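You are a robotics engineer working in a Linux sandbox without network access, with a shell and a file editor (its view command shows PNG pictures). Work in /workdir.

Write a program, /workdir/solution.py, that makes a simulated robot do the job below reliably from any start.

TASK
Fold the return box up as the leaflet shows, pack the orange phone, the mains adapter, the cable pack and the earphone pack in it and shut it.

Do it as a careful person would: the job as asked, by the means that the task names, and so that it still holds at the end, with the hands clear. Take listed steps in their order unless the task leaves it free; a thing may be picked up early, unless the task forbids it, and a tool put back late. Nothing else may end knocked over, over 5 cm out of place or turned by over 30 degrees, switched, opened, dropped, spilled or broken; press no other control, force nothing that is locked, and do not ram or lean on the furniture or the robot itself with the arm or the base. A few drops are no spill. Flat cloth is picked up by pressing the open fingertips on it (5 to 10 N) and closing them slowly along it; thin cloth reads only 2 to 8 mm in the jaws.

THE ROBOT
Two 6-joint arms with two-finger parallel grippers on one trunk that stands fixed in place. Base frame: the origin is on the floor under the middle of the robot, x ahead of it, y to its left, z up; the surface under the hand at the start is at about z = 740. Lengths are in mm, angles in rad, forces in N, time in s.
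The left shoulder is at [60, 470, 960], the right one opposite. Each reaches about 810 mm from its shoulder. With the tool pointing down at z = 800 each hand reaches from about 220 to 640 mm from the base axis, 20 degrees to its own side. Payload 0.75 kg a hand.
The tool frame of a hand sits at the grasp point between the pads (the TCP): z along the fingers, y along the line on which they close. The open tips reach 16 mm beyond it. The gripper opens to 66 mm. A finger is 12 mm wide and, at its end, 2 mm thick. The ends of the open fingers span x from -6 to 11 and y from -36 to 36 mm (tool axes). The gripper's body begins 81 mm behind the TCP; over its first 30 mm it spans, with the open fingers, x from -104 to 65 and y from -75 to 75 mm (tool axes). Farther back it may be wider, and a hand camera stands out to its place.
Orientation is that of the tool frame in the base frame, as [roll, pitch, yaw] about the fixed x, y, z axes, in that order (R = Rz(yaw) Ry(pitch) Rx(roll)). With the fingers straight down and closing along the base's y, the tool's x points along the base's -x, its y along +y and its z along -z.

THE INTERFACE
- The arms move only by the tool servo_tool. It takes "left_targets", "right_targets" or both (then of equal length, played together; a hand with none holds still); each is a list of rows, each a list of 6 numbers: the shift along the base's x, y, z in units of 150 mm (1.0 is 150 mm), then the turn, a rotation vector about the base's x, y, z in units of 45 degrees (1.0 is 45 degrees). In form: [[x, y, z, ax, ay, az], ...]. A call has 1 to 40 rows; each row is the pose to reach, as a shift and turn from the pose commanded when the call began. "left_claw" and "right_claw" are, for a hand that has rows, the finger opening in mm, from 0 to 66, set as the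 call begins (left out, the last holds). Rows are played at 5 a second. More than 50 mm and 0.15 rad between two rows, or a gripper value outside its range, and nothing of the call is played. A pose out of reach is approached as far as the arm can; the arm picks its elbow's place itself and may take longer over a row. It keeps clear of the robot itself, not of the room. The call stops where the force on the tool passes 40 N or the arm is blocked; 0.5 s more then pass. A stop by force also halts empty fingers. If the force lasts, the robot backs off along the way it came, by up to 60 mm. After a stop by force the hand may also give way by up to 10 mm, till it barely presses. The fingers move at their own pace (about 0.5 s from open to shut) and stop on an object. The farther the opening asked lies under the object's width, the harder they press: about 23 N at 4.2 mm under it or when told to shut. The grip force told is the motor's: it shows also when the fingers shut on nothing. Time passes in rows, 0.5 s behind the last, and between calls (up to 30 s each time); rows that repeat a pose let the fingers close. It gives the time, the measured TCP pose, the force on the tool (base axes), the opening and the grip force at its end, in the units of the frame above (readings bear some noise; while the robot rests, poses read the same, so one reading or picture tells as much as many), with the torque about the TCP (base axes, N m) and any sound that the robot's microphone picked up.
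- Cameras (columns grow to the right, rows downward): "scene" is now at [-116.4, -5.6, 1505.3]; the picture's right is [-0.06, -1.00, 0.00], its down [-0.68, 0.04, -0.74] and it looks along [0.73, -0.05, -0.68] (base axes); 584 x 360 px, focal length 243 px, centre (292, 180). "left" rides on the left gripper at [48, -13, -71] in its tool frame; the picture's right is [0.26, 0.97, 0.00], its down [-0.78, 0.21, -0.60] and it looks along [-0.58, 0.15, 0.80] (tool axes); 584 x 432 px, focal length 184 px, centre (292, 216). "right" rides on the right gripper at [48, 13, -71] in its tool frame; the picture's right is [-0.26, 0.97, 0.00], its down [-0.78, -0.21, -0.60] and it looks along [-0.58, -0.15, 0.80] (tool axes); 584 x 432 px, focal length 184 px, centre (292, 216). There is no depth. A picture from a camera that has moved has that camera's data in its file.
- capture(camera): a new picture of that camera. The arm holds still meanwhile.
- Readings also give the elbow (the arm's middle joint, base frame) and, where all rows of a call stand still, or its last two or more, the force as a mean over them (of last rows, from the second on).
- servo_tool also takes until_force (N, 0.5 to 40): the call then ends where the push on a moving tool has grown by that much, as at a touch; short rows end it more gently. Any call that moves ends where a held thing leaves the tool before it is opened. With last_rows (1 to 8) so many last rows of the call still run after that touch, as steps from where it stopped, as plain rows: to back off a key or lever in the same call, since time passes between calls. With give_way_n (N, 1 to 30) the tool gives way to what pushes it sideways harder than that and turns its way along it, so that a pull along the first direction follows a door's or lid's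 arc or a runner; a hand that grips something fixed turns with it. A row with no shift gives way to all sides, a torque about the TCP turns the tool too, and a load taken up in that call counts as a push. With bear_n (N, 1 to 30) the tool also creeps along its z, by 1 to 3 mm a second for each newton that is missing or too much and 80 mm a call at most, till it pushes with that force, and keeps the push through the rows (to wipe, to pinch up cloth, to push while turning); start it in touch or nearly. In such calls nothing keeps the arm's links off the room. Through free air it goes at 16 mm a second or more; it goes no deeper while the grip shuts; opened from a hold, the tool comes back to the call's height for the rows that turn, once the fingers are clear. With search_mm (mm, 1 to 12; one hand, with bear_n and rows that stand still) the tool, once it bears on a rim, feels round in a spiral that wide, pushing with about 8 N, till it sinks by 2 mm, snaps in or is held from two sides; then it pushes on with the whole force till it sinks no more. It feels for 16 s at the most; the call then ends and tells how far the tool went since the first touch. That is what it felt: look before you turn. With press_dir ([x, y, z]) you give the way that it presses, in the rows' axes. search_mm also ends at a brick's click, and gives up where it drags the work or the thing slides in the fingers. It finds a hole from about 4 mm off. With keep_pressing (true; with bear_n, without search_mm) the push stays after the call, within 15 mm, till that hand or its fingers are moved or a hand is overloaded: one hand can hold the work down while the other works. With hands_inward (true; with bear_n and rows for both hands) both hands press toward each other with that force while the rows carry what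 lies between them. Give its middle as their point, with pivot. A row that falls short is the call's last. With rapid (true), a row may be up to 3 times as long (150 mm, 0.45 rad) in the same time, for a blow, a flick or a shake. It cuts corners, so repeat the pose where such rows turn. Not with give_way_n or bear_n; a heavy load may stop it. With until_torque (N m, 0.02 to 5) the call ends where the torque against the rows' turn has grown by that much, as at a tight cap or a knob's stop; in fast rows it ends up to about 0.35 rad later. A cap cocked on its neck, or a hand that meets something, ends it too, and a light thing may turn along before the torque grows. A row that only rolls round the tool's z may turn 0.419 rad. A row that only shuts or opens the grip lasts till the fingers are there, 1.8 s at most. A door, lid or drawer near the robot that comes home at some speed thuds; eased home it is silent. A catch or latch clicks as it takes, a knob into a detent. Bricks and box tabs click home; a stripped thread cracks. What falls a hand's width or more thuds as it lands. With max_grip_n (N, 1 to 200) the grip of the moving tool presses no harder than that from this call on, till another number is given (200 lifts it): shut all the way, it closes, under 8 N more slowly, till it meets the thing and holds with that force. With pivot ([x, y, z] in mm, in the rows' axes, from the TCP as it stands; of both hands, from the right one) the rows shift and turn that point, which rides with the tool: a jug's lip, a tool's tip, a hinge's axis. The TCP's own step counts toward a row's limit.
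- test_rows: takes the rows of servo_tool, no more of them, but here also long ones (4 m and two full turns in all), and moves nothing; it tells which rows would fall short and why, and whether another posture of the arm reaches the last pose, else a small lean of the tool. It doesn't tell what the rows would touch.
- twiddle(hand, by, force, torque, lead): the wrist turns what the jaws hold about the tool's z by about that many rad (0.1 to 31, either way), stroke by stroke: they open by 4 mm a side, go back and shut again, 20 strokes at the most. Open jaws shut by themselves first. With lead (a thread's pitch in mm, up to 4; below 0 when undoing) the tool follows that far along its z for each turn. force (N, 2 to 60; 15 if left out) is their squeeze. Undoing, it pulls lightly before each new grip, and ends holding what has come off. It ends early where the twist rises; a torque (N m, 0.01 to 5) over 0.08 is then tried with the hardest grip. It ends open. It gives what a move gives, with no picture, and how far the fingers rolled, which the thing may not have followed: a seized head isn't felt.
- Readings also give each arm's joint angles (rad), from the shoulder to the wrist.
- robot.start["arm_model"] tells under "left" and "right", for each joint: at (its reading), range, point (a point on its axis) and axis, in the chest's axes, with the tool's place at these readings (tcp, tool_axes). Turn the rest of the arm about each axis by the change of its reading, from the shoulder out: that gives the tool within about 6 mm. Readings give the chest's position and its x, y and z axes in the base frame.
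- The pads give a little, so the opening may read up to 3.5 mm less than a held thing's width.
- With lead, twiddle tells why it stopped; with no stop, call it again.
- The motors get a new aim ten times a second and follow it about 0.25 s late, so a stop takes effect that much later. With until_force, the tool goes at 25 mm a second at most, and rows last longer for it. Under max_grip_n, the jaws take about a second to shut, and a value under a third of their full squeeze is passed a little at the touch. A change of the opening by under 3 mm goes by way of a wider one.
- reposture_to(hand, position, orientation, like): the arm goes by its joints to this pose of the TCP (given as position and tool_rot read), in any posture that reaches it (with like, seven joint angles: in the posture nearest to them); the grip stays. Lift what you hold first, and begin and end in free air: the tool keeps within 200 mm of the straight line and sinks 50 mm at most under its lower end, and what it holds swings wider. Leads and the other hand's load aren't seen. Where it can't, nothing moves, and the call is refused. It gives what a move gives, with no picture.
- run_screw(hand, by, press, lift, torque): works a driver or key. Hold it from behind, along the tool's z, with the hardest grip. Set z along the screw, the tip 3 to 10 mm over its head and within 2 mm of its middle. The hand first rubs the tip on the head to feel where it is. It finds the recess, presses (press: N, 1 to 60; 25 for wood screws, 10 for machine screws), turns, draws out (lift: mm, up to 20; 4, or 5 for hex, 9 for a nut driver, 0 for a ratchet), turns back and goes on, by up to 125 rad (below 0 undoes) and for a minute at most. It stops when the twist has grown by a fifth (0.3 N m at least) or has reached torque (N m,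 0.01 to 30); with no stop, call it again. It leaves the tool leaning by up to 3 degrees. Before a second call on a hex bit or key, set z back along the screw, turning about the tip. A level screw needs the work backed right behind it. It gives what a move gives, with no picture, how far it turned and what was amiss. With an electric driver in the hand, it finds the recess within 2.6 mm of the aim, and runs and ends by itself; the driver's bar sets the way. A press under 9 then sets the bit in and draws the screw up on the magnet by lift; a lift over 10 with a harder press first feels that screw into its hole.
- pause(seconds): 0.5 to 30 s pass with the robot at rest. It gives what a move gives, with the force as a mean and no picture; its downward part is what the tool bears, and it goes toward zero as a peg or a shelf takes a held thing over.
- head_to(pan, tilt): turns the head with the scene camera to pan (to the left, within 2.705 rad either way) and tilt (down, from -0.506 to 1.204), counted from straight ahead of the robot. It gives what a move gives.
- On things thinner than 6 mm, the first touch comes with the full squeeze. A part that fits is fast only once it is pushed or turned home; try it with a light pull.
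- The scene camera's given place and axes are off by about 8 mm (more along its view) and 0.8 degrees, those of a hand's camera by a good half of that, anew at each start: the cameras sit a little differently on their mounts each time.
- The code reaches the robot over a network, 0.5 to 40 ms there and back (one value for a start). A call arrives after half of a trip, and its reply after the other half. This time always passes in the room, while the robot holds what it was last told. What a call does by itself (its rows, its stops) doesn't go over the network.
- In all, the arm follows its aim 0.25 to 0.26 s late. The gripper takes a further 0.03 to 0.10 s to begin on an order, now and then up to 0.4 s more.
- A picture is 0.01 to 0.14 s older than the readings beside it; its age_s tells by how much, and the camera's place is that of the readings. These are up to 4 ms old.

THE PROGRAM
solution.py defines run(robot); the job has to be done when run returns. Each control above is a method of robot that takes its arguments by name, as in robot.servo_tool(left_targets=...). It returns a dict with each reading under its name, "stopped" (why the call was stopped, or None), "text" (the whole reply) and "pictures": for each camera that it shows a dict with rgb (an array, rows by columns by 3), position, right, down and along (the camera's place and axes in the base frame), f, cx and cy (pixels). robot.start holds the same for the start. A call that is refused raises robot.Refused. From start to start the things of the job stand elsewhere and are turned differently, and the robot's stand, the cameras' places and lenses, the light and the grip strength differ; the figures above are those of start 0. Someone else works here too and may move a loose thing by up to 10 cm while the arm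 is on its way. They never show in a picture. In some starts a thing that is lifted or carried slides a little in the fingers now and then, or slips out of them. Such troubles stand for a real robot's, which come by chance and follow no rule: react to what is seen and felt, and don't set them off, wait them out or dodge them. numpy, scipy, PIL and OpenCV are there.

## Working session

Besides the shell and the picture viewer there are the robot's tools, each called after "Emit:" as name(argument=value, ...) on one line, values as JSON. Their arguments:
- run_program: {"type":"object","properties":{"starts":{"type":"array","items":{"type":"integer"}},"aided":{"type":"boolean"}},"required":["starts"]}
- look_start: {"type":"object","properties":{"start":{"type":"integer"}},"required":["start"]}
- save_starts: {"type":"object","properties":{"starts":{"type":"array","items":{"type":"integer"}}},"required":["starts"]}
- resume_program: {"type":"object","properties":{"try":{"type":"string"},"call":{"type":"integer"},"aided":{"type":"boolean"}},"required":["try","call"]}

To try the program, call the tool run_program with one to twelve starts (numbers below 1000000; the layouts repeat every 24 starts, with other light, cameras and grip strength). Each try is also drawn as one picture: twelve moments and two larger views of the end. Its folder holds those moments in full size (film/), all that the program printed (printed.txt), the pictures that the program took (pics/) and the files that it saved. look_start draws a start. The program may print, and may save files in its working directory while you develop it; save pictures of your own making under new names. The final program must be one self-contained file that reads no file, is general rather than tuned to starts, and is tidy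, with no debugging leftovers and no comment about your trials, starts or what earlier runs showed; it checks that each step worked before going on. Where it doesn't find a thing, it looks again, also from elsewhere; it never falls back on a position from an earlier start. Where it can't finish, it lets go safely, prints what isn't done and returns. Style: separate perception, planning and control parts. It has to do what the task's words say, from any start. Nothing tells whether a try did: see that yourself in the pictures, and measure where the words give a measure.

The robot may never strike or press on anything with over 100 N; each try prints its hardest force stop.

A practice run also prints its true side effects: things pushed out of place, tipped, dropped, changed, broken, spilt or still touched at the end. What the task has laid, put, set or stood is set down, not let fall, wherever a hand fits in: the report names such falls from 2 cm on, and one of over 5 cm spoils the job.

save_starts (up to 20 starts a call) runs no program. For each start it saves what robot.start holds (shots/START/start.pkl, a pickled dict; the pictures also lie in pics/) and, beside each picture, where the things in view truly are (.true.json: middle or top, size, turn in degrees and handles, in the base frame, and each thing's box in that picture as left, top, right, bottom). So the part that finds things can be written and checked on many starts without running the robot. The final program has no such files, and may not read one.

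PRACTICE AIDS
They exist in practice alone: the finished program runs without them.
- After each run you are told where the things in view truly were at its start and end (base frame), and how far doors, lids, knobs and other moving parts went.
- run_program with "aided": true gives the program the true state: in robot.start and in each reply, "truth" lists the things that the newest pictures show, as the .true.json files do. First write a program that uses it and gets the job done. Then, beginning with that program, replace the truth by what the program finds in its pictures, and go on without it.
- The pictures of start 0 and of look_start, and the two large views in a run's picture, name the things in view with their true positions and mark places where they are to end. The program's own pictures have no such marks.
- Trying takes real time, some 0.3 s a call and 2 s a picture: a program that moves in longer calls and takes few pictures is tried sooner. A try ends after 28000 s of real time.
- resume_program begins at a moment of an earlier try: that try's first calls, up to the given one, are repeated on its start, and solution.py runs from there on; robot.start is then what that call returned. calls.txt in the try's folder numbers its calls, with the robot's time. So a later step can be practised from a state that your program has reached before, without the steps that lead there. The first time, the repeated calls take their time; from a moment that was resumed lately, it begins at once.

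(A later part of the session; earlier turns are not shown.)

```bash
cd /workdir && ls && wc -l src/*.py && cat src/job.py
```

```text
boxposes.pkl
cal.pkl
cal1.py
cal2.py
dry.py
ed.py
ident.py
ident2.py
ident3.py
ident4.py
last.sh
lg.py
lt.py
o.sh
old_solution.py
pics
pv.py
ra.py
rp.py
runs
s.sh
shots
show.py
solution.py
src
src_old
src_old2
start0
t1.py
t2.py
t3.py
t4.py
t5.py
t6.py
t7.py
tcal.py
tcv.py
tf.py
tflex.py
ti0.py
ti1.py
ti2.py
ti3.py
tr.py
tv.py
v
   101 src/blank.py
    23 src/clash.py
   229 src/ctl.py
    32 src/dev.py
    42 src/devjob.py
    74 src/devrun.py
    27 src/exp1.py
    97 src/eyes.py
   317 src/folder.py
   148 src/hands.py
   162 src/job.py
   164 src/kin.py
   156 src/layout.py
    53 src/model0.py
    33 src/opt.py
   104 src/packer.py
   200 src/plan.py
    22 src/plot.py
    24 src/rec.py
   461 src/see.py
   170 src/things.py
  2639 total
from eyes import *
from folder import *
from packer import *


class Unfinished(Exception):
    """The job cannot go on."""


class Job:
    """The steps in the leaflet's order. Each is checked in the pictures and tried again if it did not take."""

    def __init__(self, robot):
        self.arms = Arms(robot)
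        self.eyes = Eyes(robot, self.arms)
        self.hands = Hands(self.arms, self.eyes)
        self.packer = Packer(self.hands)
        self.box, self.folder, self.layout = self.eyes.box, None, None
        self.packed = []

    def review(self):
        """With the hands out of the way, look the box over."""
        self.hands.park()
        if not self.eyes.find_box(5.0):
            raise Unfinished("the box is not in sight")

    def step(self, task, done, work, tries=4, needed=True):
        """Work till done(n) holds; it may ask for less after n tries."""
        for count in range(tries + 1):
            if done(count):
                return
            if count < tries:
                try:
                    work()
                    self.review()
                except Trouble as trouble:
                    print(f"Trouble while trying to {task}: {trouble}")
                    self.box.mistrust()
                    self.hands.withdraw()
                    self.review()
        if needed:
            raise Unfinished(f"could not {task}")

    def lies_at(self, place, count):
        miss = difference(place, self.box.place)
        return np.linalg.norm(miss[:2]) < 7 + 3 * count and np.degrees(abs(miss[5])) < 3 + 1.5 * count

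    def short(self, names, angle):
        return [name for name in names if self.box.angles[name] < angle or not self.box.knows([name])]

    def stands(self, names, angle, slack=3.0):
        return lambda count: not self.short(names, angle - slack * count)

    def find_loose_items(self):
        self.eyes.read_table()
        missing = self.eyes.find_items([name for name in ITEMS if name not in self.packed])
        if missing:
            print("Not in sight:", ", ".join(missing))

    def get_ready(self):
        """Find the blank, and let each hand's camera learn its arm's errors from it."""
        self.hands.park()
        if not self.eyes.find_blank():
            raise Unfinished("the blank is not in sight")
        for hand in HANDS:
            for pose in survey_poses(hand, apply(self.box.place, [0, 61, 0])):
                self.arms.go({hand: pose}, rest=2)
                self.eyes.look(hand, 0.0)
            self.arms.go({hand: PARKING[hand]})
        self.review()
        self.find_loose_items()
        self.folder = Folder(self.hands)
        self.layout = Layout(self.eyes.table, self.box, self.eyes.items)

    def make_room(self):
        def in_the_way():
            area = self.layout.work_area()
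            return [name for name, pose in self.eyes.items.items() if (footprint(item_corners(name, pose)) & area).any()]

        def is_clear(count):
            if count:
                self.find_loose_items()
            return not in_the_way()

        self.step("make room for the blank", is_clear,
                  lambda: self.packer.set_aside(in_the_way()[0], self.layout.work_area()), 7, needed=False)

    def place_blank(self):
        self.step("lay the blank straight", lambda count: self.lies_at(self.layout.home, count),
                  lambda: self.folder.drag_blank(self.layout.home), needed=False)

    def keep_blank(self):
        if not self.lies_at(self.layout.home, 4):
            self.place_blank()

    def place_box(self, place):
        self.step("slide the box", lambda count: self.lies_at(place, count), lambda: self.folder.slide_box(place), 3, needed=False)

    def fold_sides(self):
        for side in SIDES:
            self.keep_blank()
            self.step(f"fold up the {side} side", self.stands([f"{side} side"], 83), lambda: self.folder.fold_side(side), 5)

    def fold_ears(self):
        front, back = ([f"{side} {end} ear" for side in SIDES] for end in ("front", "back"))
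        self.keep_blank()
        self.step("fold in the back ears", self.stands(back, 84), lambda: self.folder.fold_back_ears(self.short(back, 84)))
        self.step("fold in the front ears", self.stands(front, 72), lambda: self.folder.fold_front_ears(self.short(front, 72)))

    def fold_front(self):
        self.keep_blank()
        self.step("lock the front wall", lambda count: self.folder.clicks() and not self.short(["front wall"], 80),
                  self.folder.fold_front, 4)
        for name, angle in LOCKED.items():
            self.box.expect(name, angle, FIRM / 2)

    def crease_lid(self):
        self.place_box(self.layout.lid)
        for side in SIDES:
            self.step(f"crease the {side} wing", self.stands([f"{side} wing"], 91, 1.5), lambda: self.folder.crease_wing(side), 5)
        self.step("crease the flap", self.stands(["flap"], 58), self.folder.crease_flap, 5)

    def raise_back(self):
        ears = [f"{side} back ear" for side in SIDES]
        self.place_box(self.layout.closing)
        self.step("square the back ears", self.stands(ears, 89, 2.0), lambda: self.folder.fold_back_ears(self.short(ears, 89)), 2, False)
        self.step("raise the back wall", self.stands(["back wall"], 34, 2.0), self.folder.raise_back)

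    def pack_item(self, name):
        def is_in(count):
            self.find_loose_items()
            return name in self.eyes.items and lies_inside(name, self.eyes.items[name], self.box.place, count / 2)

        def work():
            if name not in self.eyes.items:
                raise Trouble(f"the {name} is not in sight")
            pose = self.eyes.items[name]
            hand = nearer_hand(pose)
            if packing_grip(name, pose, hand, self.arms[hand].chain):
                self.packer.pack(name, hand)
            else:
                self.packer.set_aside(name, box_footprint([self.box.place], self.box.angles, 50.0))

        self.step(f"pack the {name}", is_in, work, 6)
        self.packed.append(name)

    def pack(self):
        self.place_box(self.layout.packing)
        for name in SLOTS:
            self.pack_item(name)
        self.eyes.items.clear()
        self.place_box(self.layout.closing)

    def shut(self):
        def work():
            self.folder.shut()
            self.review()
            self.folder.inspect_lid()

        self.step("shut the box", lambda count: self.box.knows(["back wall", "lid"]) and self.folder.lid_slope() > 175, work)

    STAGES = ("get_ready", "make_room", "place_blank", "fold_sides", "fold_ears", "fold_front", "crease_lid", "raise_back", "pack", "shut")
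```

```bash
cd /workdir && cat src/folder.py
```

```text
from hands import *


class Folder:
    """Folds the blank and shuts the box. The front hand is the one on the side of the front wall."""

    def __init__(self, hands):
        self.hands, self.arms, self.box = hands, hands.arms, hands.box
        self.front, self.back = HANDS[::int(self.box.mirror)]
        self.tops = {}

    def angles(self, names):
        return [self.box.angles[name] for name in names]

    def top_for(self, name, usual, want, most):
        """How far to bend a crease: the usual angle first, and then as much more as it fell short."""
        if name in self.tops and self.box.angles[name] > want / 2:
            usual = max(usual, min(self.tops[name] + (want - self.box.angles[name]) / CREASE_KEEPS, most))
        self.tops[name] = usual
        return usual

    def drag_blank(self, goal):
        """Both hands press on the flat blank and slide it."""
        hands = self.hands
        holds = {self.front: hold_stance(0, -108, (0, -25), 8), self.back: hold_stance(0, 160, (0, 20), 8)}
        hands.travel({h: s.but(25 * UP) for h, s in holds.items()})
        hands.look(self.front)
        hands.land(holds)
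        hands.play({h: [s.but(push=s.push / 2), s] for h, s in holds.items()})
        paths = {h: [hands.pose(h, s, place) for place in slide_path(self.box.place, goal, 6.0)] for h, s in holds.items()}
        push = {h: holds[h].push + 7 * unit(path[-1][:3, 3] - self.arms[h].goal[:3, 3]) * [1, 1, 0] for h, path in paths.items()}
        self.box.moved_to(goal, 10.0)
        self.arms.follow(paths, push=push)
        for hand in HANDS:
            self.arms[hand].settle()

    def prise(self, hand, edge, top, grip):
        """One finger comes down beside an edge; as the fingers close, its pad takes hold and lifts the edge."""
        hands, arm, flat = self.hands, self.arms[hand], np.zeros(len(top))
        hands.land({hand: edge.stance(flat, gap=5.0)}, depth=14.0)
        hands.nudge(hand, [-edge.outward * min(k, 8) for k in range(2, 18, 2)], 0, max_grip_n=grip)
        shift = (hands.tip(hand) - edge.corner(flat)) * [1, 1, 0]
        rows = [s.but(shift) for s in edge.prise(flat, top, grip, arm.opening)]
        for name, angle in zip(edge.names, top):
            self.box.expect(name, 0.3 * angle, 20.0 if angle == max(top) else 5.0)
        hands.stance[hand] = rows[0]
        hands.work(hand, rows)
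        hands.nudge(hand, np.zeros((10, 3)))
        hands.set_fingers(hand, WIDE, 2, max_grip_n=200)
        hands.go({hand: edge.stance(np.array(top) * 0.6, gap=14.0).but(15 * UP)}, 10.0)

    def lift_edge(self, hand, edge, top, height, grip):
        """Prise at an edge till it stands this high off the table."""
        for count in range(7):
            if not count or not self.box.knows(edge.names):
                self.hands.approach(hand, edge.stance(np.zeros(len(top)), gap=14.0), 55.0, 60.0)
            if not self.box.knows(edge.names):
                break
            if edge.corner(self.angles(edge.names))[2] > height:
                return
            if count < 6:
                self.prise(hand, edge, top, grip)
                self.hands.look(hand)
        raise Trouble(f"the {edge.names[-1]} is not seen to lift")

    def fold_edge(self, hand, edge, top, ramp=RAMP):
        """Lift a panel by its free edge, and bend it far enough over for the crease to take a set."""
        hands, (name,) = self.hands, edge.names
        self.lift_edge(hand, edge, [34.0], 6.0, 10.0)
        rest = self.box.angles[name]
        rows = edge.sweep([[rest], [top]], ramp)
        hands.travel({hand: edge.stance([rest], 10.0, 8.0)}, 20.0 if rest < 25 else 60.0, 6.0)
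        self.box.expect(name, rest_after(top - 10), 20.0)
        for ear in carried_by(name)[1:]:
            self.box.expect(ear, -14.0, 8.0)
        hands.play({hand: [rows[0].but(edge.outward * 3, push=-2 * UP)] + rows}, rest=3)
        self.arms.wait(4)
        back = int(0.5 * len(rows) * top / (top - rest)) + 2
        hands.play({hand: [s.but(push=(0, 0, 0), opening=rows[-1].opening) for s in rows[::-1][1:back]]}, touch=[hand])
        hands.rise([hand], 85.0)
        hands.look(hand)

    def fold_side(self, side):
        name = f"{side} side"
        if side == "near":
            self.hands.hold(self.back, hold_stance(-45, 32, (0, 42)))
            self.fold_edge(self.front, Edge([name], 8 * EY, (0, -25)), self.top_for(name, 151, 86, 170))
        else:
            self.hands.hold(self.front, hold_stance(40, 15, (0, -35)))
            self.fold_edge(self.back, Edge([name], 45 * EY, (0, 36)), self.top_for(name, 165, 88, 180))

    def swing_ear(self, hand, name, top):
        def swing():
            return ear_swing(name, self.box.angles[PANELS[name].parent] + 2, self.box.angles[name], top)

        hands = self.hands
        hands.approach(hand, swing()[0], 55.0)
        rows = swing()
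        hands.go({hand: rows[0]}, 12.0)
        self.box.expect(name, rest_after(top - 5), 20.0)
        self.box.expect(PANELS[name].parent, self.box.angles[PANELS[name].parent] - 3, 4.0)
        hands.work(hand, rows, 3)
        self.arms.wait(4)
        hands.play({hand: rows[-2:-11:-1]}, touch=[hand])
        hands.rise([hand], 85.0)
        hands.look(hand)

    def fold_front_ears(self, names):
        self.hands.hold(self.back, hold_stance(0, 105, (0, 25)), 16.0)
        for name in names:
            self.swing_ear(self.front, name, self.top_for(name, 146, 85, 165))
        for side in SIDES:
            self.square_side(side)

    def square_side(self, side):
        """Working the ears has pulled the side outward; leaning out, it would hold them too high."""
        hands, hand, rows = self.hands, self.front, side_push(side)
        hands.travel({hand: rows[0]})
        hands.work(hand, rows[1:] + rows[-1:] * 4, 9)
        hands.play({hand: rows[::-1]})
        self.box.expect(f"{side} side", 85.0, 4.0)
        hands.rise([hand], 85.0)
        hands.look(hand)

    def fold_back_ears(self, names):
        """They must stand square, or the back wall jams on their tips."""
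        if self.box.angles["front wall"] > 60:
            self.grip_wall()
        else:
            self.hands.hold(self.front, hold_stance(0, -108, (0, -25)), 16.0)
        for name in names:
            self.swing_ear(self.back, name, self.top_for(name, 164, 93, 172))
        if not self.hands.holder:
            self.let_wall_go()

    def raise_front(self):
        hands, hand, edge = self.hands, self.front, Edge(FRONT, 0 * EY, (8, 0))
        self.lift_edge(hand, edge, [0.0, 25.0, 22.0], 3.0, 9.0)
        rows = plough(edge, 110.0, 78.0, 108.0)
        hands.travel({hand: rows[0].but(22 * UP)}, 25.0)
        hands.land({hand: rows[0]})
        for name, angle, spread in zip(FRONT, [50.0] + self.angles(FRONT[1:]), (20.0, 5.0, 4.0)):
            self.box.expect(name, angle, spread)
        hands.work(hand, rows)
        self.arms.wait(3)
        hands.play({hand: [s.but(push=(0, 0, 0)) for s in rows[:-12:-1]]}, touch=[hand])
        hands.go({hand: hands.stance[hand].but(-25 * EY + 20 * UP)})

    def lock_front(self):
        """Roll the inner wall over, draw it in against the ears and press its tabs home."""
        hands, hand = self.hands, self.front
        rows = roll_over(self.angles(FRONT))
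        hands.travel({hand: rows[0].but(-9 * EY + 5 * UP)}, 110.0)
        for name, angle, spread in zip(FRONT, (50, 35, 45), (8, 5.9, 25)):
            self.box.expect(name, angle, spread)
        hands.guide(hand, rows, 9.0, 5.0)
        hands.guide(hand, reach_behind())
        hands.work(hand, pinch_wall(), 1)
        hands.set_fingers(hand, 0.0)
        if self.arms[hand].opening > 13:
            raise Trouble("the inner wall does not come in")
        hands.nudge(hand, [-UP * min(k, 4) for k in range(1, 8)], 0, max_grip_n=3)
        over = Stance(hands.tip(hand) * [1, 1, 0], (0, 0), EX, opening=24.0)
        hands.set_fingers(hand, over.opening, max_grip_n=200)
        self.arms[hand].settle()
        hands.play({hand: [over.but(z * UP) for z in (10, 25, 45, 65)]})
        self.press_tabs(over.tip[1] + 3.5)

    def press_tabs(self, y):
        """Shut fingers press on the wall top, in its middle and, till both tabs have clicked, over each tab."""
        presses = [(62, 0), (59, 0), (56, 0)] + [(51, force) for force in (4, 8, 12, 16, 20, 24, 24, 12)] + [(55, 0), (65, 0)]
        for x in (0, 54, -54):
            self.hands.go({self.front: Stance((x, y, 65), (0, 0), EX)}, rest=2)
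            self.hands.play({self.front: [Stance((x, y, z), (0, 0), EX, push=-force * UP) for z, force in presses]})
            if self.clicks() > 1:
                break
        if self.clicks():
            for name, angle in LOCKED.items():
                self.box.expect(name, angle, 8.0 if name == "front wall" else 2.0)

    def clicks(self):
        return self.arms.heard.count("click")

    def fold_front(self):
        hands = self.hands
        hands.hold(self.back, hold_stance(0, 42, (0, 44)).but(opening=30.0))
        if self.box.angles["front wall"] < 40:
            self.raise_front()
        hands.travel({self.front: Stance((0, -150, 110), (8, -10), EX, opening=WIDE)})
        hands.look(self.front)
        if self.box.angles["front wall"] < 35 or not self.box.knows(FRONT[:1]):
            raise Trouble("the front wall is not seen to rise")
        self.lock_front()

    def grip_wall(self):
        hands, hand = self.hands, self.front
        hands.approach(hand, wall_grip(), 50.0)
        hands.go({hand: wall_grip()}, 10.0)
        hands.play({hand: [wall_grip(0.0)]}, rest=3, touch=[hand])
        if not 3 < self.arms[hand].opening < 14:
            raise Trouble("the front wall is not in the grip")

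    def let_wall_go(self):
        self.hands.set_fingers(self.front, wall_grip().opening)

    def slide_box(self, goal):
        self.grip_wall()
        path = [self.hands.pose(self.front, wall_grip(0.0), place) for place in slide_path(self.box.place, goal, 10.0)]
        self.box.moved_to(goal, 9.0)
        self.arms.follow({self.front: path}, touch=[self.front])
        self.let_wall_go()

    def crease_wing(self, side):
        name = f"{side} wing"
        if side == "near":
            self.hands.hold(self.back, hold_stance(-60, 220, (0, 42)))
            self.fold_edge(self.front, Edge([name], 0 * EY, (0, -30)), self.top_for(name, 175, 96, 182))
        else:
            self.hands.hold(self.front, hold_stance(0, 172, (0, -43)))
            self.fold_edge(self.back, Edge([name], 28 * EY, (0, 40)), self.top_for(name, 167, 96, 182))

    def crease_flap(self):
        """The flap stays short of square: pressing on the front wall, it will keep the lid shut."""
        self.hands.hold(self.front, hold_stance(0, 172, (0, -43)))
        self.fold_edge(self.back, Edge(["flap"], 0 * EY, (10, 0), 24.0), self.top_for("flap", 122, 68, 135), 30.0)

    def lift_by_flap(self):
        hands, hand = self.hands, self.back
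        back, flap = self.angles(["back wall", "flap"])
        hands.approach(hand, on_flap(back, flap, 30.0), 45.0)
        back, flap = self.angles(["back wall", "flap"])
        hands.go({hand: on_flap(back, flap, 30.0)}, 10.0)
        rows = [on_flap(b, f, 0.0, pull) for b, f, pull in blend([(back, flap, 0), (back + 4, flap - 2, 5), (42, flap - 9, 5)], 7.0)]
        hands.play({hand: rows[:1] * 3}, touch=[hand])
        self.box.expect("back wall", 19.0, 9.0)
        self.box.expect("lid", 1.0, 3.0)
        hands.work(hand, rows, 3)
        self.arms.wait(3)
        hands.play({hand: rows[-2:4:-1] + [on_flap(20, flap, 36.0)] * 3}, touch=[hand])
        hands.go({hand: on_flap(20, flap, 36.0).but((0, -20, 45))})
        hands.look(hand)

    def raise_back(self):
        hands, hand = self.hands, self.back
        self.grip_wall()
        if self.box.angles["back wall"] < 12:
            self.lift_by_flap()
        if self.box.angles["back wall"] < 10:
            raise Trouble("the lid does not lift")
        rows = push_lid([(6, 0), (20, 20), (92, 20)])
        hands.travel({hand: rows[0].but(60 * EY)}, 150.0 + 2 * max(0.0, self.box.angles["back wall"] - 20))
        self.box.expect("back wall", 44.0, 14.0)
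        self.box.expect("lid", 7.0, 5.0)
        hands.work(hand, rows, 2)
        self.arms.wait(4)
        hands.play({hand: rows[:4:-1]}, touch=[hand])
        hands.go({hand: rows[5].but(60 * EY)})
        self.let_wall_go()

    def bring_lid(self):
        """The back hand pushes the lid over, while the front one keeps the box from sliding."""
        hands, front, back = self.hands, self.front, self.back
        hands.approach(front, backstop(-1).but(-15 * EY), 60.0, 120.0)
        wall, lid = self.angles(["back wall", "lid"])
        rows = (push_lid([(wall - 6, lid), (92, 24)], along=110.0) + push_lid([(92, 30), (91, 38)], along=90.0)
                + push_lid([(91, 45)], along=70.0) + push_lid([(90, 52), (89, 64)], along=55.0))
        hands.go({front: backstop(-1).but(-8 * EY)}, 12.0)
        hands.go({front: backstop(-1)}, 5.0)
        hands.travel({back: rows[0].but(60 * EY)}, 240.0)
        hands.work(back, rows, 3)
        self.box.expect("back wall", 89.0, 2.0)
        self.box.expect("lid", 62.0, 8.0)

    def tuck_flap(self):
        """The front hand takes over the lid, bends the flap in and lowers it behind the front wall."""
        hands, front, back = self.hands, self.front, self.back
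        hands.go({front: backstop(-1).but((0, -60, 10))})
        hands.travel({front: astride_corner(62, self.box.angles["flap"], 5.0).but((0, -35, 25))}, 135.0)
        hands.look(front)
        lid, flap = self.angles(["lid", "flap"])
        hands.go({front: astride_corner(lid - 1, flap, 5.0)}, 8.0)
        hands.go({back: hands.stance[back].but((0, 70, 10))})
        hands.travel({back: backstop(1).but(12 * EY)}, 70.0)
        hands.go({back: backstop(1).but(-1 * EY)}, 5.0, touch=[back])
        for lid, bend in ((64, flap + 5), (64, 90), (64, 104), (64, 118), (68, 118), (72, 118), (76, 116), (79, 114)):
            hands.play({front: [astride_corner(lid, bend, push=3.0)]}, touch=[front])
        hands.play({front: [astride_corner(79, 90, 6.0)]}, touch=[front])

    def press_lid(self):
        hands, hand = self.hands, self.front
        press = Stance((0, -45, 51), (0, -25), EY, opening=WIDE, lowest=True)
        hands.travel({hand: press.but(50 * UP)}, 100.0)
        hands.go({hand: press}, 6.0, touch=[hand])
        hands.play({hand: [press.but(push=-8 * UP)]}, rest=2)
        self.arms.wait(4)

    def lid_slope(self):
        return sum(self.angles(["back wall", "lid"]))

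    def shut(self):
        """A lid that stays nearly down has its flap in, and only needs pressing."""
        try:
            if self.lid_slope() < 160:
                self.bring_lid()
                self.tuck_flap()
            else:
                self.hands.travel({self.back: backstop(1).but(4 * EY)}, 120.0)
            self.press_lid()
            self.hands.go({self.back: backstop(1).but(25 * EY)})
            self.hands.rise(HANDS, 150.0)
        finally:
            self.box.expect("back wall", 75.0, 14.0)
            self.box.expect("lid", 70.0, 22.0)
            self.box.expect("flap", 80.0, 5.5)

    def inspect_lid(self):
        self.hands.approach(self.front, backstop(-1).but(-25 * EY), 60.0, 120.0)
```

```bash
cd /workdir && cat src/plan.py src/blank.py
```

```text
from blank import *

SHOULDERS = {"left": np.array([60.0, 470.0, 960.0]), "right": np.array([60.0, -470.0, 960.0])}
TIP_Z, TIP_X, TIP_HALF_WIDTH = 16.0, 4.0, 5.0
PAD_SPLAY = 4.5
WIDE = 66.0
RAMP = 7.0


class Stance:
    """A fingertip's place, the hand's lean and its push, all in the blank's frame.

    lean gives the degrees by which the hand leans toward x and toward y; the fingers close at right
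    angles to across. With finger, tip is the pad's end of the finger that lies in that direction.
    The camera lies on the shoulder's side, or toward across if the stance is fixed.
    """

    def __init__(self, tip, lean, across, finger=None, opening=0.0, push=(0, 0, 0), lowest=False, fixed=False):
        self.tip, self.lean, self.across = np.array(tip, float), np.array(lean, float), np.array(across, float)
        self.finger, self.opening, self.push, self.lowest = finger, opening, np.array(push, float), lowest
        self.fixed = fixed

    def but(self, shift=(0, 0, 0), **changes):
        other = Stance(**{**vars(self), **changes})
        other.tip = other.tip + shift
        return other

    def pose(self, place, hand):
        """The tool's pose in the base frame, with the blank's frame at place, and the tip in tool axes."""
        axes, tip = place[:3, :3], apply(place, self.tip)
        z = -unit(axes @ np.r_[np.tan(np.radians(self.lean)), 1.0])
        y = unit(np.cross(z, axes @ self.across))
        if not self.fixed and (axes @ self.across)[:2] @ (SHOULDERS[hand] - tip)[:2] < 0:
            y = -y
        x = np.cross(y, z)
        point = np.array([TIP_X, 0.0, TIP_Z])
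        if self.lowest:
            point[0] -= TIP_HALF_WIDTH * np.sign(x[2])
        if self.finger is not None:
            point[1] = self.opening / 2 * np.sign(y @ axes @ self.finger)
        tool = np.c_[x, y, z]
        return frame(tool, tip - tool @ point), point


def lean_of(outward, ramp, along):
    """Lean of a hand that tips outward by ramp and, about its closing line, by the vector along."""
    return outward[:2] * ramp + np.degrees(np.arctan(np.tan(np.radians(along)) / np.cos(np.radians(ramp))))


def hold_stance(x, y, lean, press=0.0):
    """Both open fingertips on a flat panel."""
    return Stance((x, y, HALF_CARD), lean, EY, opening=WIDE, push=-press * UP, lowest=True)


def blend(keys, step):
    """Crease angles that lead through the given sets of angles in steps of about so many degrees."""
    keys = [np.array(k, float) for k in keys]
    rows = [keys[0]]
    for first, last in zip(keys, keys[1:]):
        count = int(np.abs(last - first).sum() / step) + 1
        rows += [first + (last - first) * (k + 1) / count for k in range(count)]
    return rows


class Edge:
    """The free edge at the end of a run of panels whose parent lies flat, worked with the outer finger's pad."""

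    def __init__(self, names, shift, along, opening=WIDE):
        self.names, self.along, self.opening = list(names), np.array(along, float), opening
        self.panel = PANELS[self.names[-1]]
        self.outward = self.panel.outward
        self.end = self.panel.hinge + shift + self.panel.length * self.outward - HALF_CARD * UP

    def radial(self, angle):
        return np.cos(np.radians(angle)) * self.outward + np.sin(np.radians(angle)) * UP

    def corner(self, angles):
        """The edge's outer corner."""
        return apply(folded(dict(zip(self.names, angles)))[self.names[-1]], self.end)

    def stance(self, angles, margin=0.0, gap=0.0, push=(0, 0, 0), ramp=RAMP, opening=WIDE):
        """The pad lies gap outside the edge, with its tip margin past it."""
        tip = self.corner(angles) + gap * self.outward - margin * self.radial(max(sum(angles), 90 - ramp - PAD_SPLAY))
        tip[2] = max(tip[2], -HALF_CARD)
        return Stance(tip, lean_of(self.outward, ramp, self.along), self.panel.axis, self.outward, opening, push, True)

    def prise(self, rest, top, squeeze, opening):
        """Raise the edge by the pad's hold on it."""
        return [self.stance(a, 0, 0, -self.outward * squeeze, RAMP, opening)
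                for a in blend([rest, top], 2.0)[1:]]

    def bending_force(self, angles, rest, margin):
        """The push at the edge that bends the crease which gives way first."""
        lengths = np.cumsum([PANELS[n].length for n in self.names][::-1])[::-1] - margin
        forces = [crease_torque(n, a, r) / length for n, a, r, length in zip(self.names, angles, rest, lengths)]
        return forces[0] if angles[0] < 85 else forces[-1]

    def sweep(self, keys, ramp=RAMP):
        """Push an edge that stands off the table on through the given sets of angles."""
        margin, stances = min(10.0, self.corner(keys[0])[2] + HALF_CARD), []
        for angles in blend(keys, 6.0):
            slope = sum(angles)
            push = self.radial(slope + 90) * (self.bending_force(angles, keys[0], margin * (slope > 85)) + np.interp(slope, [125, 150], [0, 3]))
            push -= self.radial(slope) * np.interp(slope, [35, 70], [4.0, 0.0])
            lean = np.interp(slope, [30, 90], [RAMP, ramp])
            stances.append(self.stance(angles, margin, 0, push, lean, self.opening if slope > 45 else WIDE))
        return stances


def plough(edge, start, radius, top, ramp=35.0, force=4.0):
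    """The outer fingertip slides in under a raised edge and lifts it on an arc about the first crease."""
    hinge = PANELS[edge.names[0]].hinge - HALF_CARD * UP + (edge.end @ edge.panel.axis) * edge.panel.axis
    lean = lean_of(edge.outward, ramp, edge.along)
    way = [(r, 0.0, -2 * edge.outward) for r in np.arange(start, radius, -4.0)]
    way += [(radius, a, edge.radial(a + 90) * force) for a in np.r_[np.arange(0, top - 2, 6.0), top]]
    return [Stance(hinge + r * edge.radial(a), lean, edge.panel.axis, edge.outward, WIDE, push, True) for r, a, push in way]


def ear_swing(name, side_angle, rest, top, height=22.0, radius=46.0):
    """Shut fingers swing an ear in about its upright crease."""
    panel = PANELS[name]
    sign, end = np.sign(panel.hinge[:2])
    spot = np.array([sign * (99 + height), panel.hinge[1], 0.0]) + panel.outward * radius
    rows, lean = [], 35.0 if end > 0 else 20.0
    for angle in np.r_[np.arange(min(rest, 75) - 16, top - 3, 9.0), top]:
        place = folded({panel.parent: side_angle, name: angle})[name]
        rows.append(Stance(apply(place, spot) - place[:3, 2] * np.interp(angle, [0, 90], [14, 7]), (0, end * lean), EY))
    return rows


def side_push(side):
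    """Shut fingers push a side wall upright from outside."""
    sign = SIDES[side]
    return [Stance((sign * x, -35, 38), (0, -25), EY) for x in (128, 120, 112, 106, 102, 100)]


def roll_over(rest):
    """The inner fingertip rolls the inner wall over the ears; the outer finger comes to back the front wall.

    It first bears close by the inner wall's crease, so that the wall top's crease is the one to give.
    """
    wall, top = rest[0], min(0.4 * (rest[1] + rest[2]), 15.0)
    inner = rest[1] + rest[2] - top
    close, stances = np.interp(inner, [20, 60], [6, 2]), []
    keys = [(wall, top, inner, close), (88, top + 6, inner, close), (89, 48, inner + 2, close),
            (89, 54, inner + 4, 32), (89, 92, min(inner + 8, 50), 32), (89, 95, 55, 32)]
    for *angles, radius in blend(keys, 8.0):
        place, slope = folded(dict(zip(FRONT, angles)))["inner wall"], sum(angles) - 180
        tip = apply(place, [0, -130 - radius, -HALF_CARD]) - np.interp(slope, [-45, 0], [2, 0]) * EY
        lean = np.interp(slope, [0, 60], [26, 2]) if radius > 31 else 26.0
        opening = 52.0 if radius < 31 or slope < 0 else 4 * np.ceil((tip[1] + 77) / np.cos(np.radians(lean)) / 4)
        force = 75 / (radius + 7) if angles[0] > 86 else 2.5 * (len(stances) > 0)
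        stances.append(Stance(tip, (0, -lean), EX, EY, opening, force * place[:3, 2]))
    return stances


def reach_behind():
    """The inner fingertip slides down the inner wall to the base, just beyond the wall's lower edge."""
    return [Stance((0, y, z), (0, 3), EX, EY, 32.0) for y, z in ((-48, 17), (-47, 12), (-46, 7), (-46, 3))]


def pinch_wall():
    """The outer finger stays on the front wall while the inner one draws the tabs over the base."""
    return [Stance((0, -76, 3), (0, 3), EX, -EY, opening) for opening in (26.0, 22.0, 18.0, 14.0, 10.0)]


def wall_grip(opening=34.0):
    """The fingers astride the finished front wall, which serves as a handle."""
    return Stance((0, -70.5, 24), (5, 0), EX, opening=opening, fixed=True)


def lid_point(back, lid, x, along, depth=-HALF_CARD):
    """A point so far along the lid from its hinge, and so deep under its middle plane."""
    return apply(folded({"back wall": back, "lid": lid})["lid"], [x, 123 + along, depth])


def on_flap(back, flap, opening, pull=0.0):
    """The fingers astride the flap; a pull keeps the lid in line with the back wall."""
    place = folded({"back wall": back, "flap": flap})["flap"]
    tip = apply(place, [0, 276, 0]) + pull * rot([np.radians(back), 0, 0])[:, 1]
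    return Stance(tip, (8, 90 - back - flap), EX, opening=opening)


def push_lid(keys, x=0.0, along=122.0, lean=44.0):
    """Shut fingers push the lid's back through the given angles of the back wall and the lid."""
    return [Stance(lid_point(b, l, x, along, -5.0), (0, lean), EY) for b, l in blend(keys, 7.0)]


def backstop(end):
    """Both fingertips stand against the front wall (-1) or the back wall (1) from outside."""
    return Stance((0, end * 81, 28), (0, end * 38), EY, opening=WIDE)


def astride_corner(lid, flap, gap=0.0, on_lid=24.0, on_flap=23.0, push=0.0):
    """One fingertip lies on the lid and one on the flap, on either side of their crease."""
    frames = folded({"back wall": 89, "lid": lid, "flap": flap})
    inner = apply(frames["lid"], [0, 261 - on_lid, -HALF_CARD - gap])
    outer = apply(frames["flap"], [0, 261 + on_flap, -HALF_CARD - gap])
    span = inner - outer
    return Stance(outer, (0, -np.degrees(np.arctan2(span[2], span[1]))), EX, -EY, np.linalg.norm(span), (0, push, -push))
from kin import *

TABLE_Z = 740.0
HALF_CARD = 1.5
CREASE_RATE = 1.85      # N mm for each rad and each mm of crease
CREASE_KEEPS = 0.62     # the part of a held fold that stays
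CREASE_PLAY = 15.0      # degrees that a crease bends without taking a set
EX, EY = np.eye(3)[:2]
SIDES = {"near": 1, "far": -1}
ITEMS = {"orange phone": (108.0, 46.0, 16.0), "mains adapter": (50.0, 38.0, 22.0),
         "cable pack": (70.0, 46.0, 20.0), "earphone pack": (62.0, 44.0, 19.0)}


class Panel:
    """One panel of the blank, in the flat blank's frame: x to the near side, y to the lid."""

    def __init__(self, parent, hinge, outward, outline):
        self.parent = parent
        self.hinge = np.array([*hinge, 0.0])
        self.outward = np.array([*outward, 0.0])
        self.axis = np.cross(self.outward, UP)
        self.outline = np.array(outline, float)
        corners = np.c_[self.outline, np.zeros(len(outline))] - self.hinge
        self.length = float((corners @ self.outward).max())
        self.width = float(np.ptp(corners @ self.axis))


def both_halves(half):
    return half + [(-x, y) for x, y in reversed(half)]


def cut_blank():
    panels = {
        "base": Panel(None, (0, 0), (0, 1), both_halves([(99, -74), (99, 74)])),
        "front wall": Panel("base", (0, -74), (0, -1), both_halves([(100.5, -123), (100.5, -74)])),
        "wall top": Panel("front wall", (0, -123), (0, -1), both_halves([(96.5, -130), (96.5, -123)])),
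        "inner wall": Panel("wall top", (0, -130), (0, -1), both_halves([(94, -176.3), (96.5, -130)])),
        "back wall": Panel("base", (0, 74), (0, 1), both_halves([(99, 74), (99, 123)])),
        "lid": Panel("back wall", (0, 123), (0, 1), both_halves([(94.5, 123), (94.5, 261)])),
        "flap": Panel("lid", (0, 261), (0, 1), both_halves([(89.5, 261), (78.5, 301)])),
    }
    parts = {
        "side": ("base", (99, 0), (1, 0), [(99, -70.75), (148.6, -70.75), (148.6, 70.75), (99, 70.75)]),
        "front ear": ("side", (124, -70.75), (0, -1),
                      [(102.3, -129.7), (136.5, -129.7), (147, -109), (147, -70.75), (102.3, -70.75)]),
        "back ear": ("side", (124, 70.75), (0, 1),
                     [(102.3, 70.75), (147, 70.75), (147, 107.5), (136.5, 126.7), (102.3, 126.7)]),
        "wing": ("lid", (94.5, 192), (1, 0), [(94.5, 129.5), (103, 132), (111, 137.5), (118, 145), (124, 153.5),
                                              (136, 174), (136, 238.5), (94.5, 254)]),
    }
    for side, sign in SIDES.items():
        for name, (parent, hinge, outward, outline) in parts.items():
            flip = np.array([sign, 1])
            parent = f"{side} side" if parent == "side" else parent
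            panels[f"{side} {name}"] = Panel(parent, flip * hinge, flip * outward, (flip * np.array(outline))[::sign])
    return panels


PANELS = cut_blank()
FRONT = ["front wall", "wall top", "inner wall"]
CREASES = [name for name, panel in PANELS.items() if panel.parent]
LOCKED = {"front wall": 90.0, "wall top": 84.0, "inner wall": 96.0, "near side": 89.0, "far side": 89.0,
          "near front ear": 90.0, "far front ear": 90.0}
TABS = (36.0, 73.0)     # the span in x of the inner wall's tabs


def carried_by(name):
    """The panel and all that hang on it."""
    return [name] + [n for child, panel in PANELS.items() if panel.parent == name for n in carried_by(child)]


def folded(angles):
    """For each panel, the frame that takes its flat points to where the angles (degrees) put them."""
    frames = {"base": np.eye(4)}
    for name, panel in PANELS.items():
        if panel.parent:
            turn = panel.axis * np.radians(angles.get(name, 0.0))
            frames[name] = frames[panel.parent] @ turn_about(panel.hinge, turn)
    return frames


def box_corners(place, angles, name):
    outline = PANELS[name].outline
    return apply(place @ folded(angles)[name], np.c_[outline, np.zeros(len(outline))])


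def item_corners(name, pose, margin=0.0):
    """An item's frame lies under its middle, with x along its length."""
    length, width, height = np.add(ITEMS[name], [2 * margin, 2 * margin, 0])
    return apply(pose, block((-length / 2, length / 2), (-width / 2, width / 2), (0, height)))


def rest_after(angle):
    """Where a crease comes to rest after it was held at this angle."""
    return CREASE_KEEPS * max(angle - CREASE_PLAY + 4, 0.0)


def crease_torque(name, angle, rest):
    """N mm that it takes to bring a crease to this angle."""
    bend = np.clip(angle - rest, 0, CREASE_PLAY)
    return CREASE_RATE * PANELS[name].width * np.radians(bend)
```

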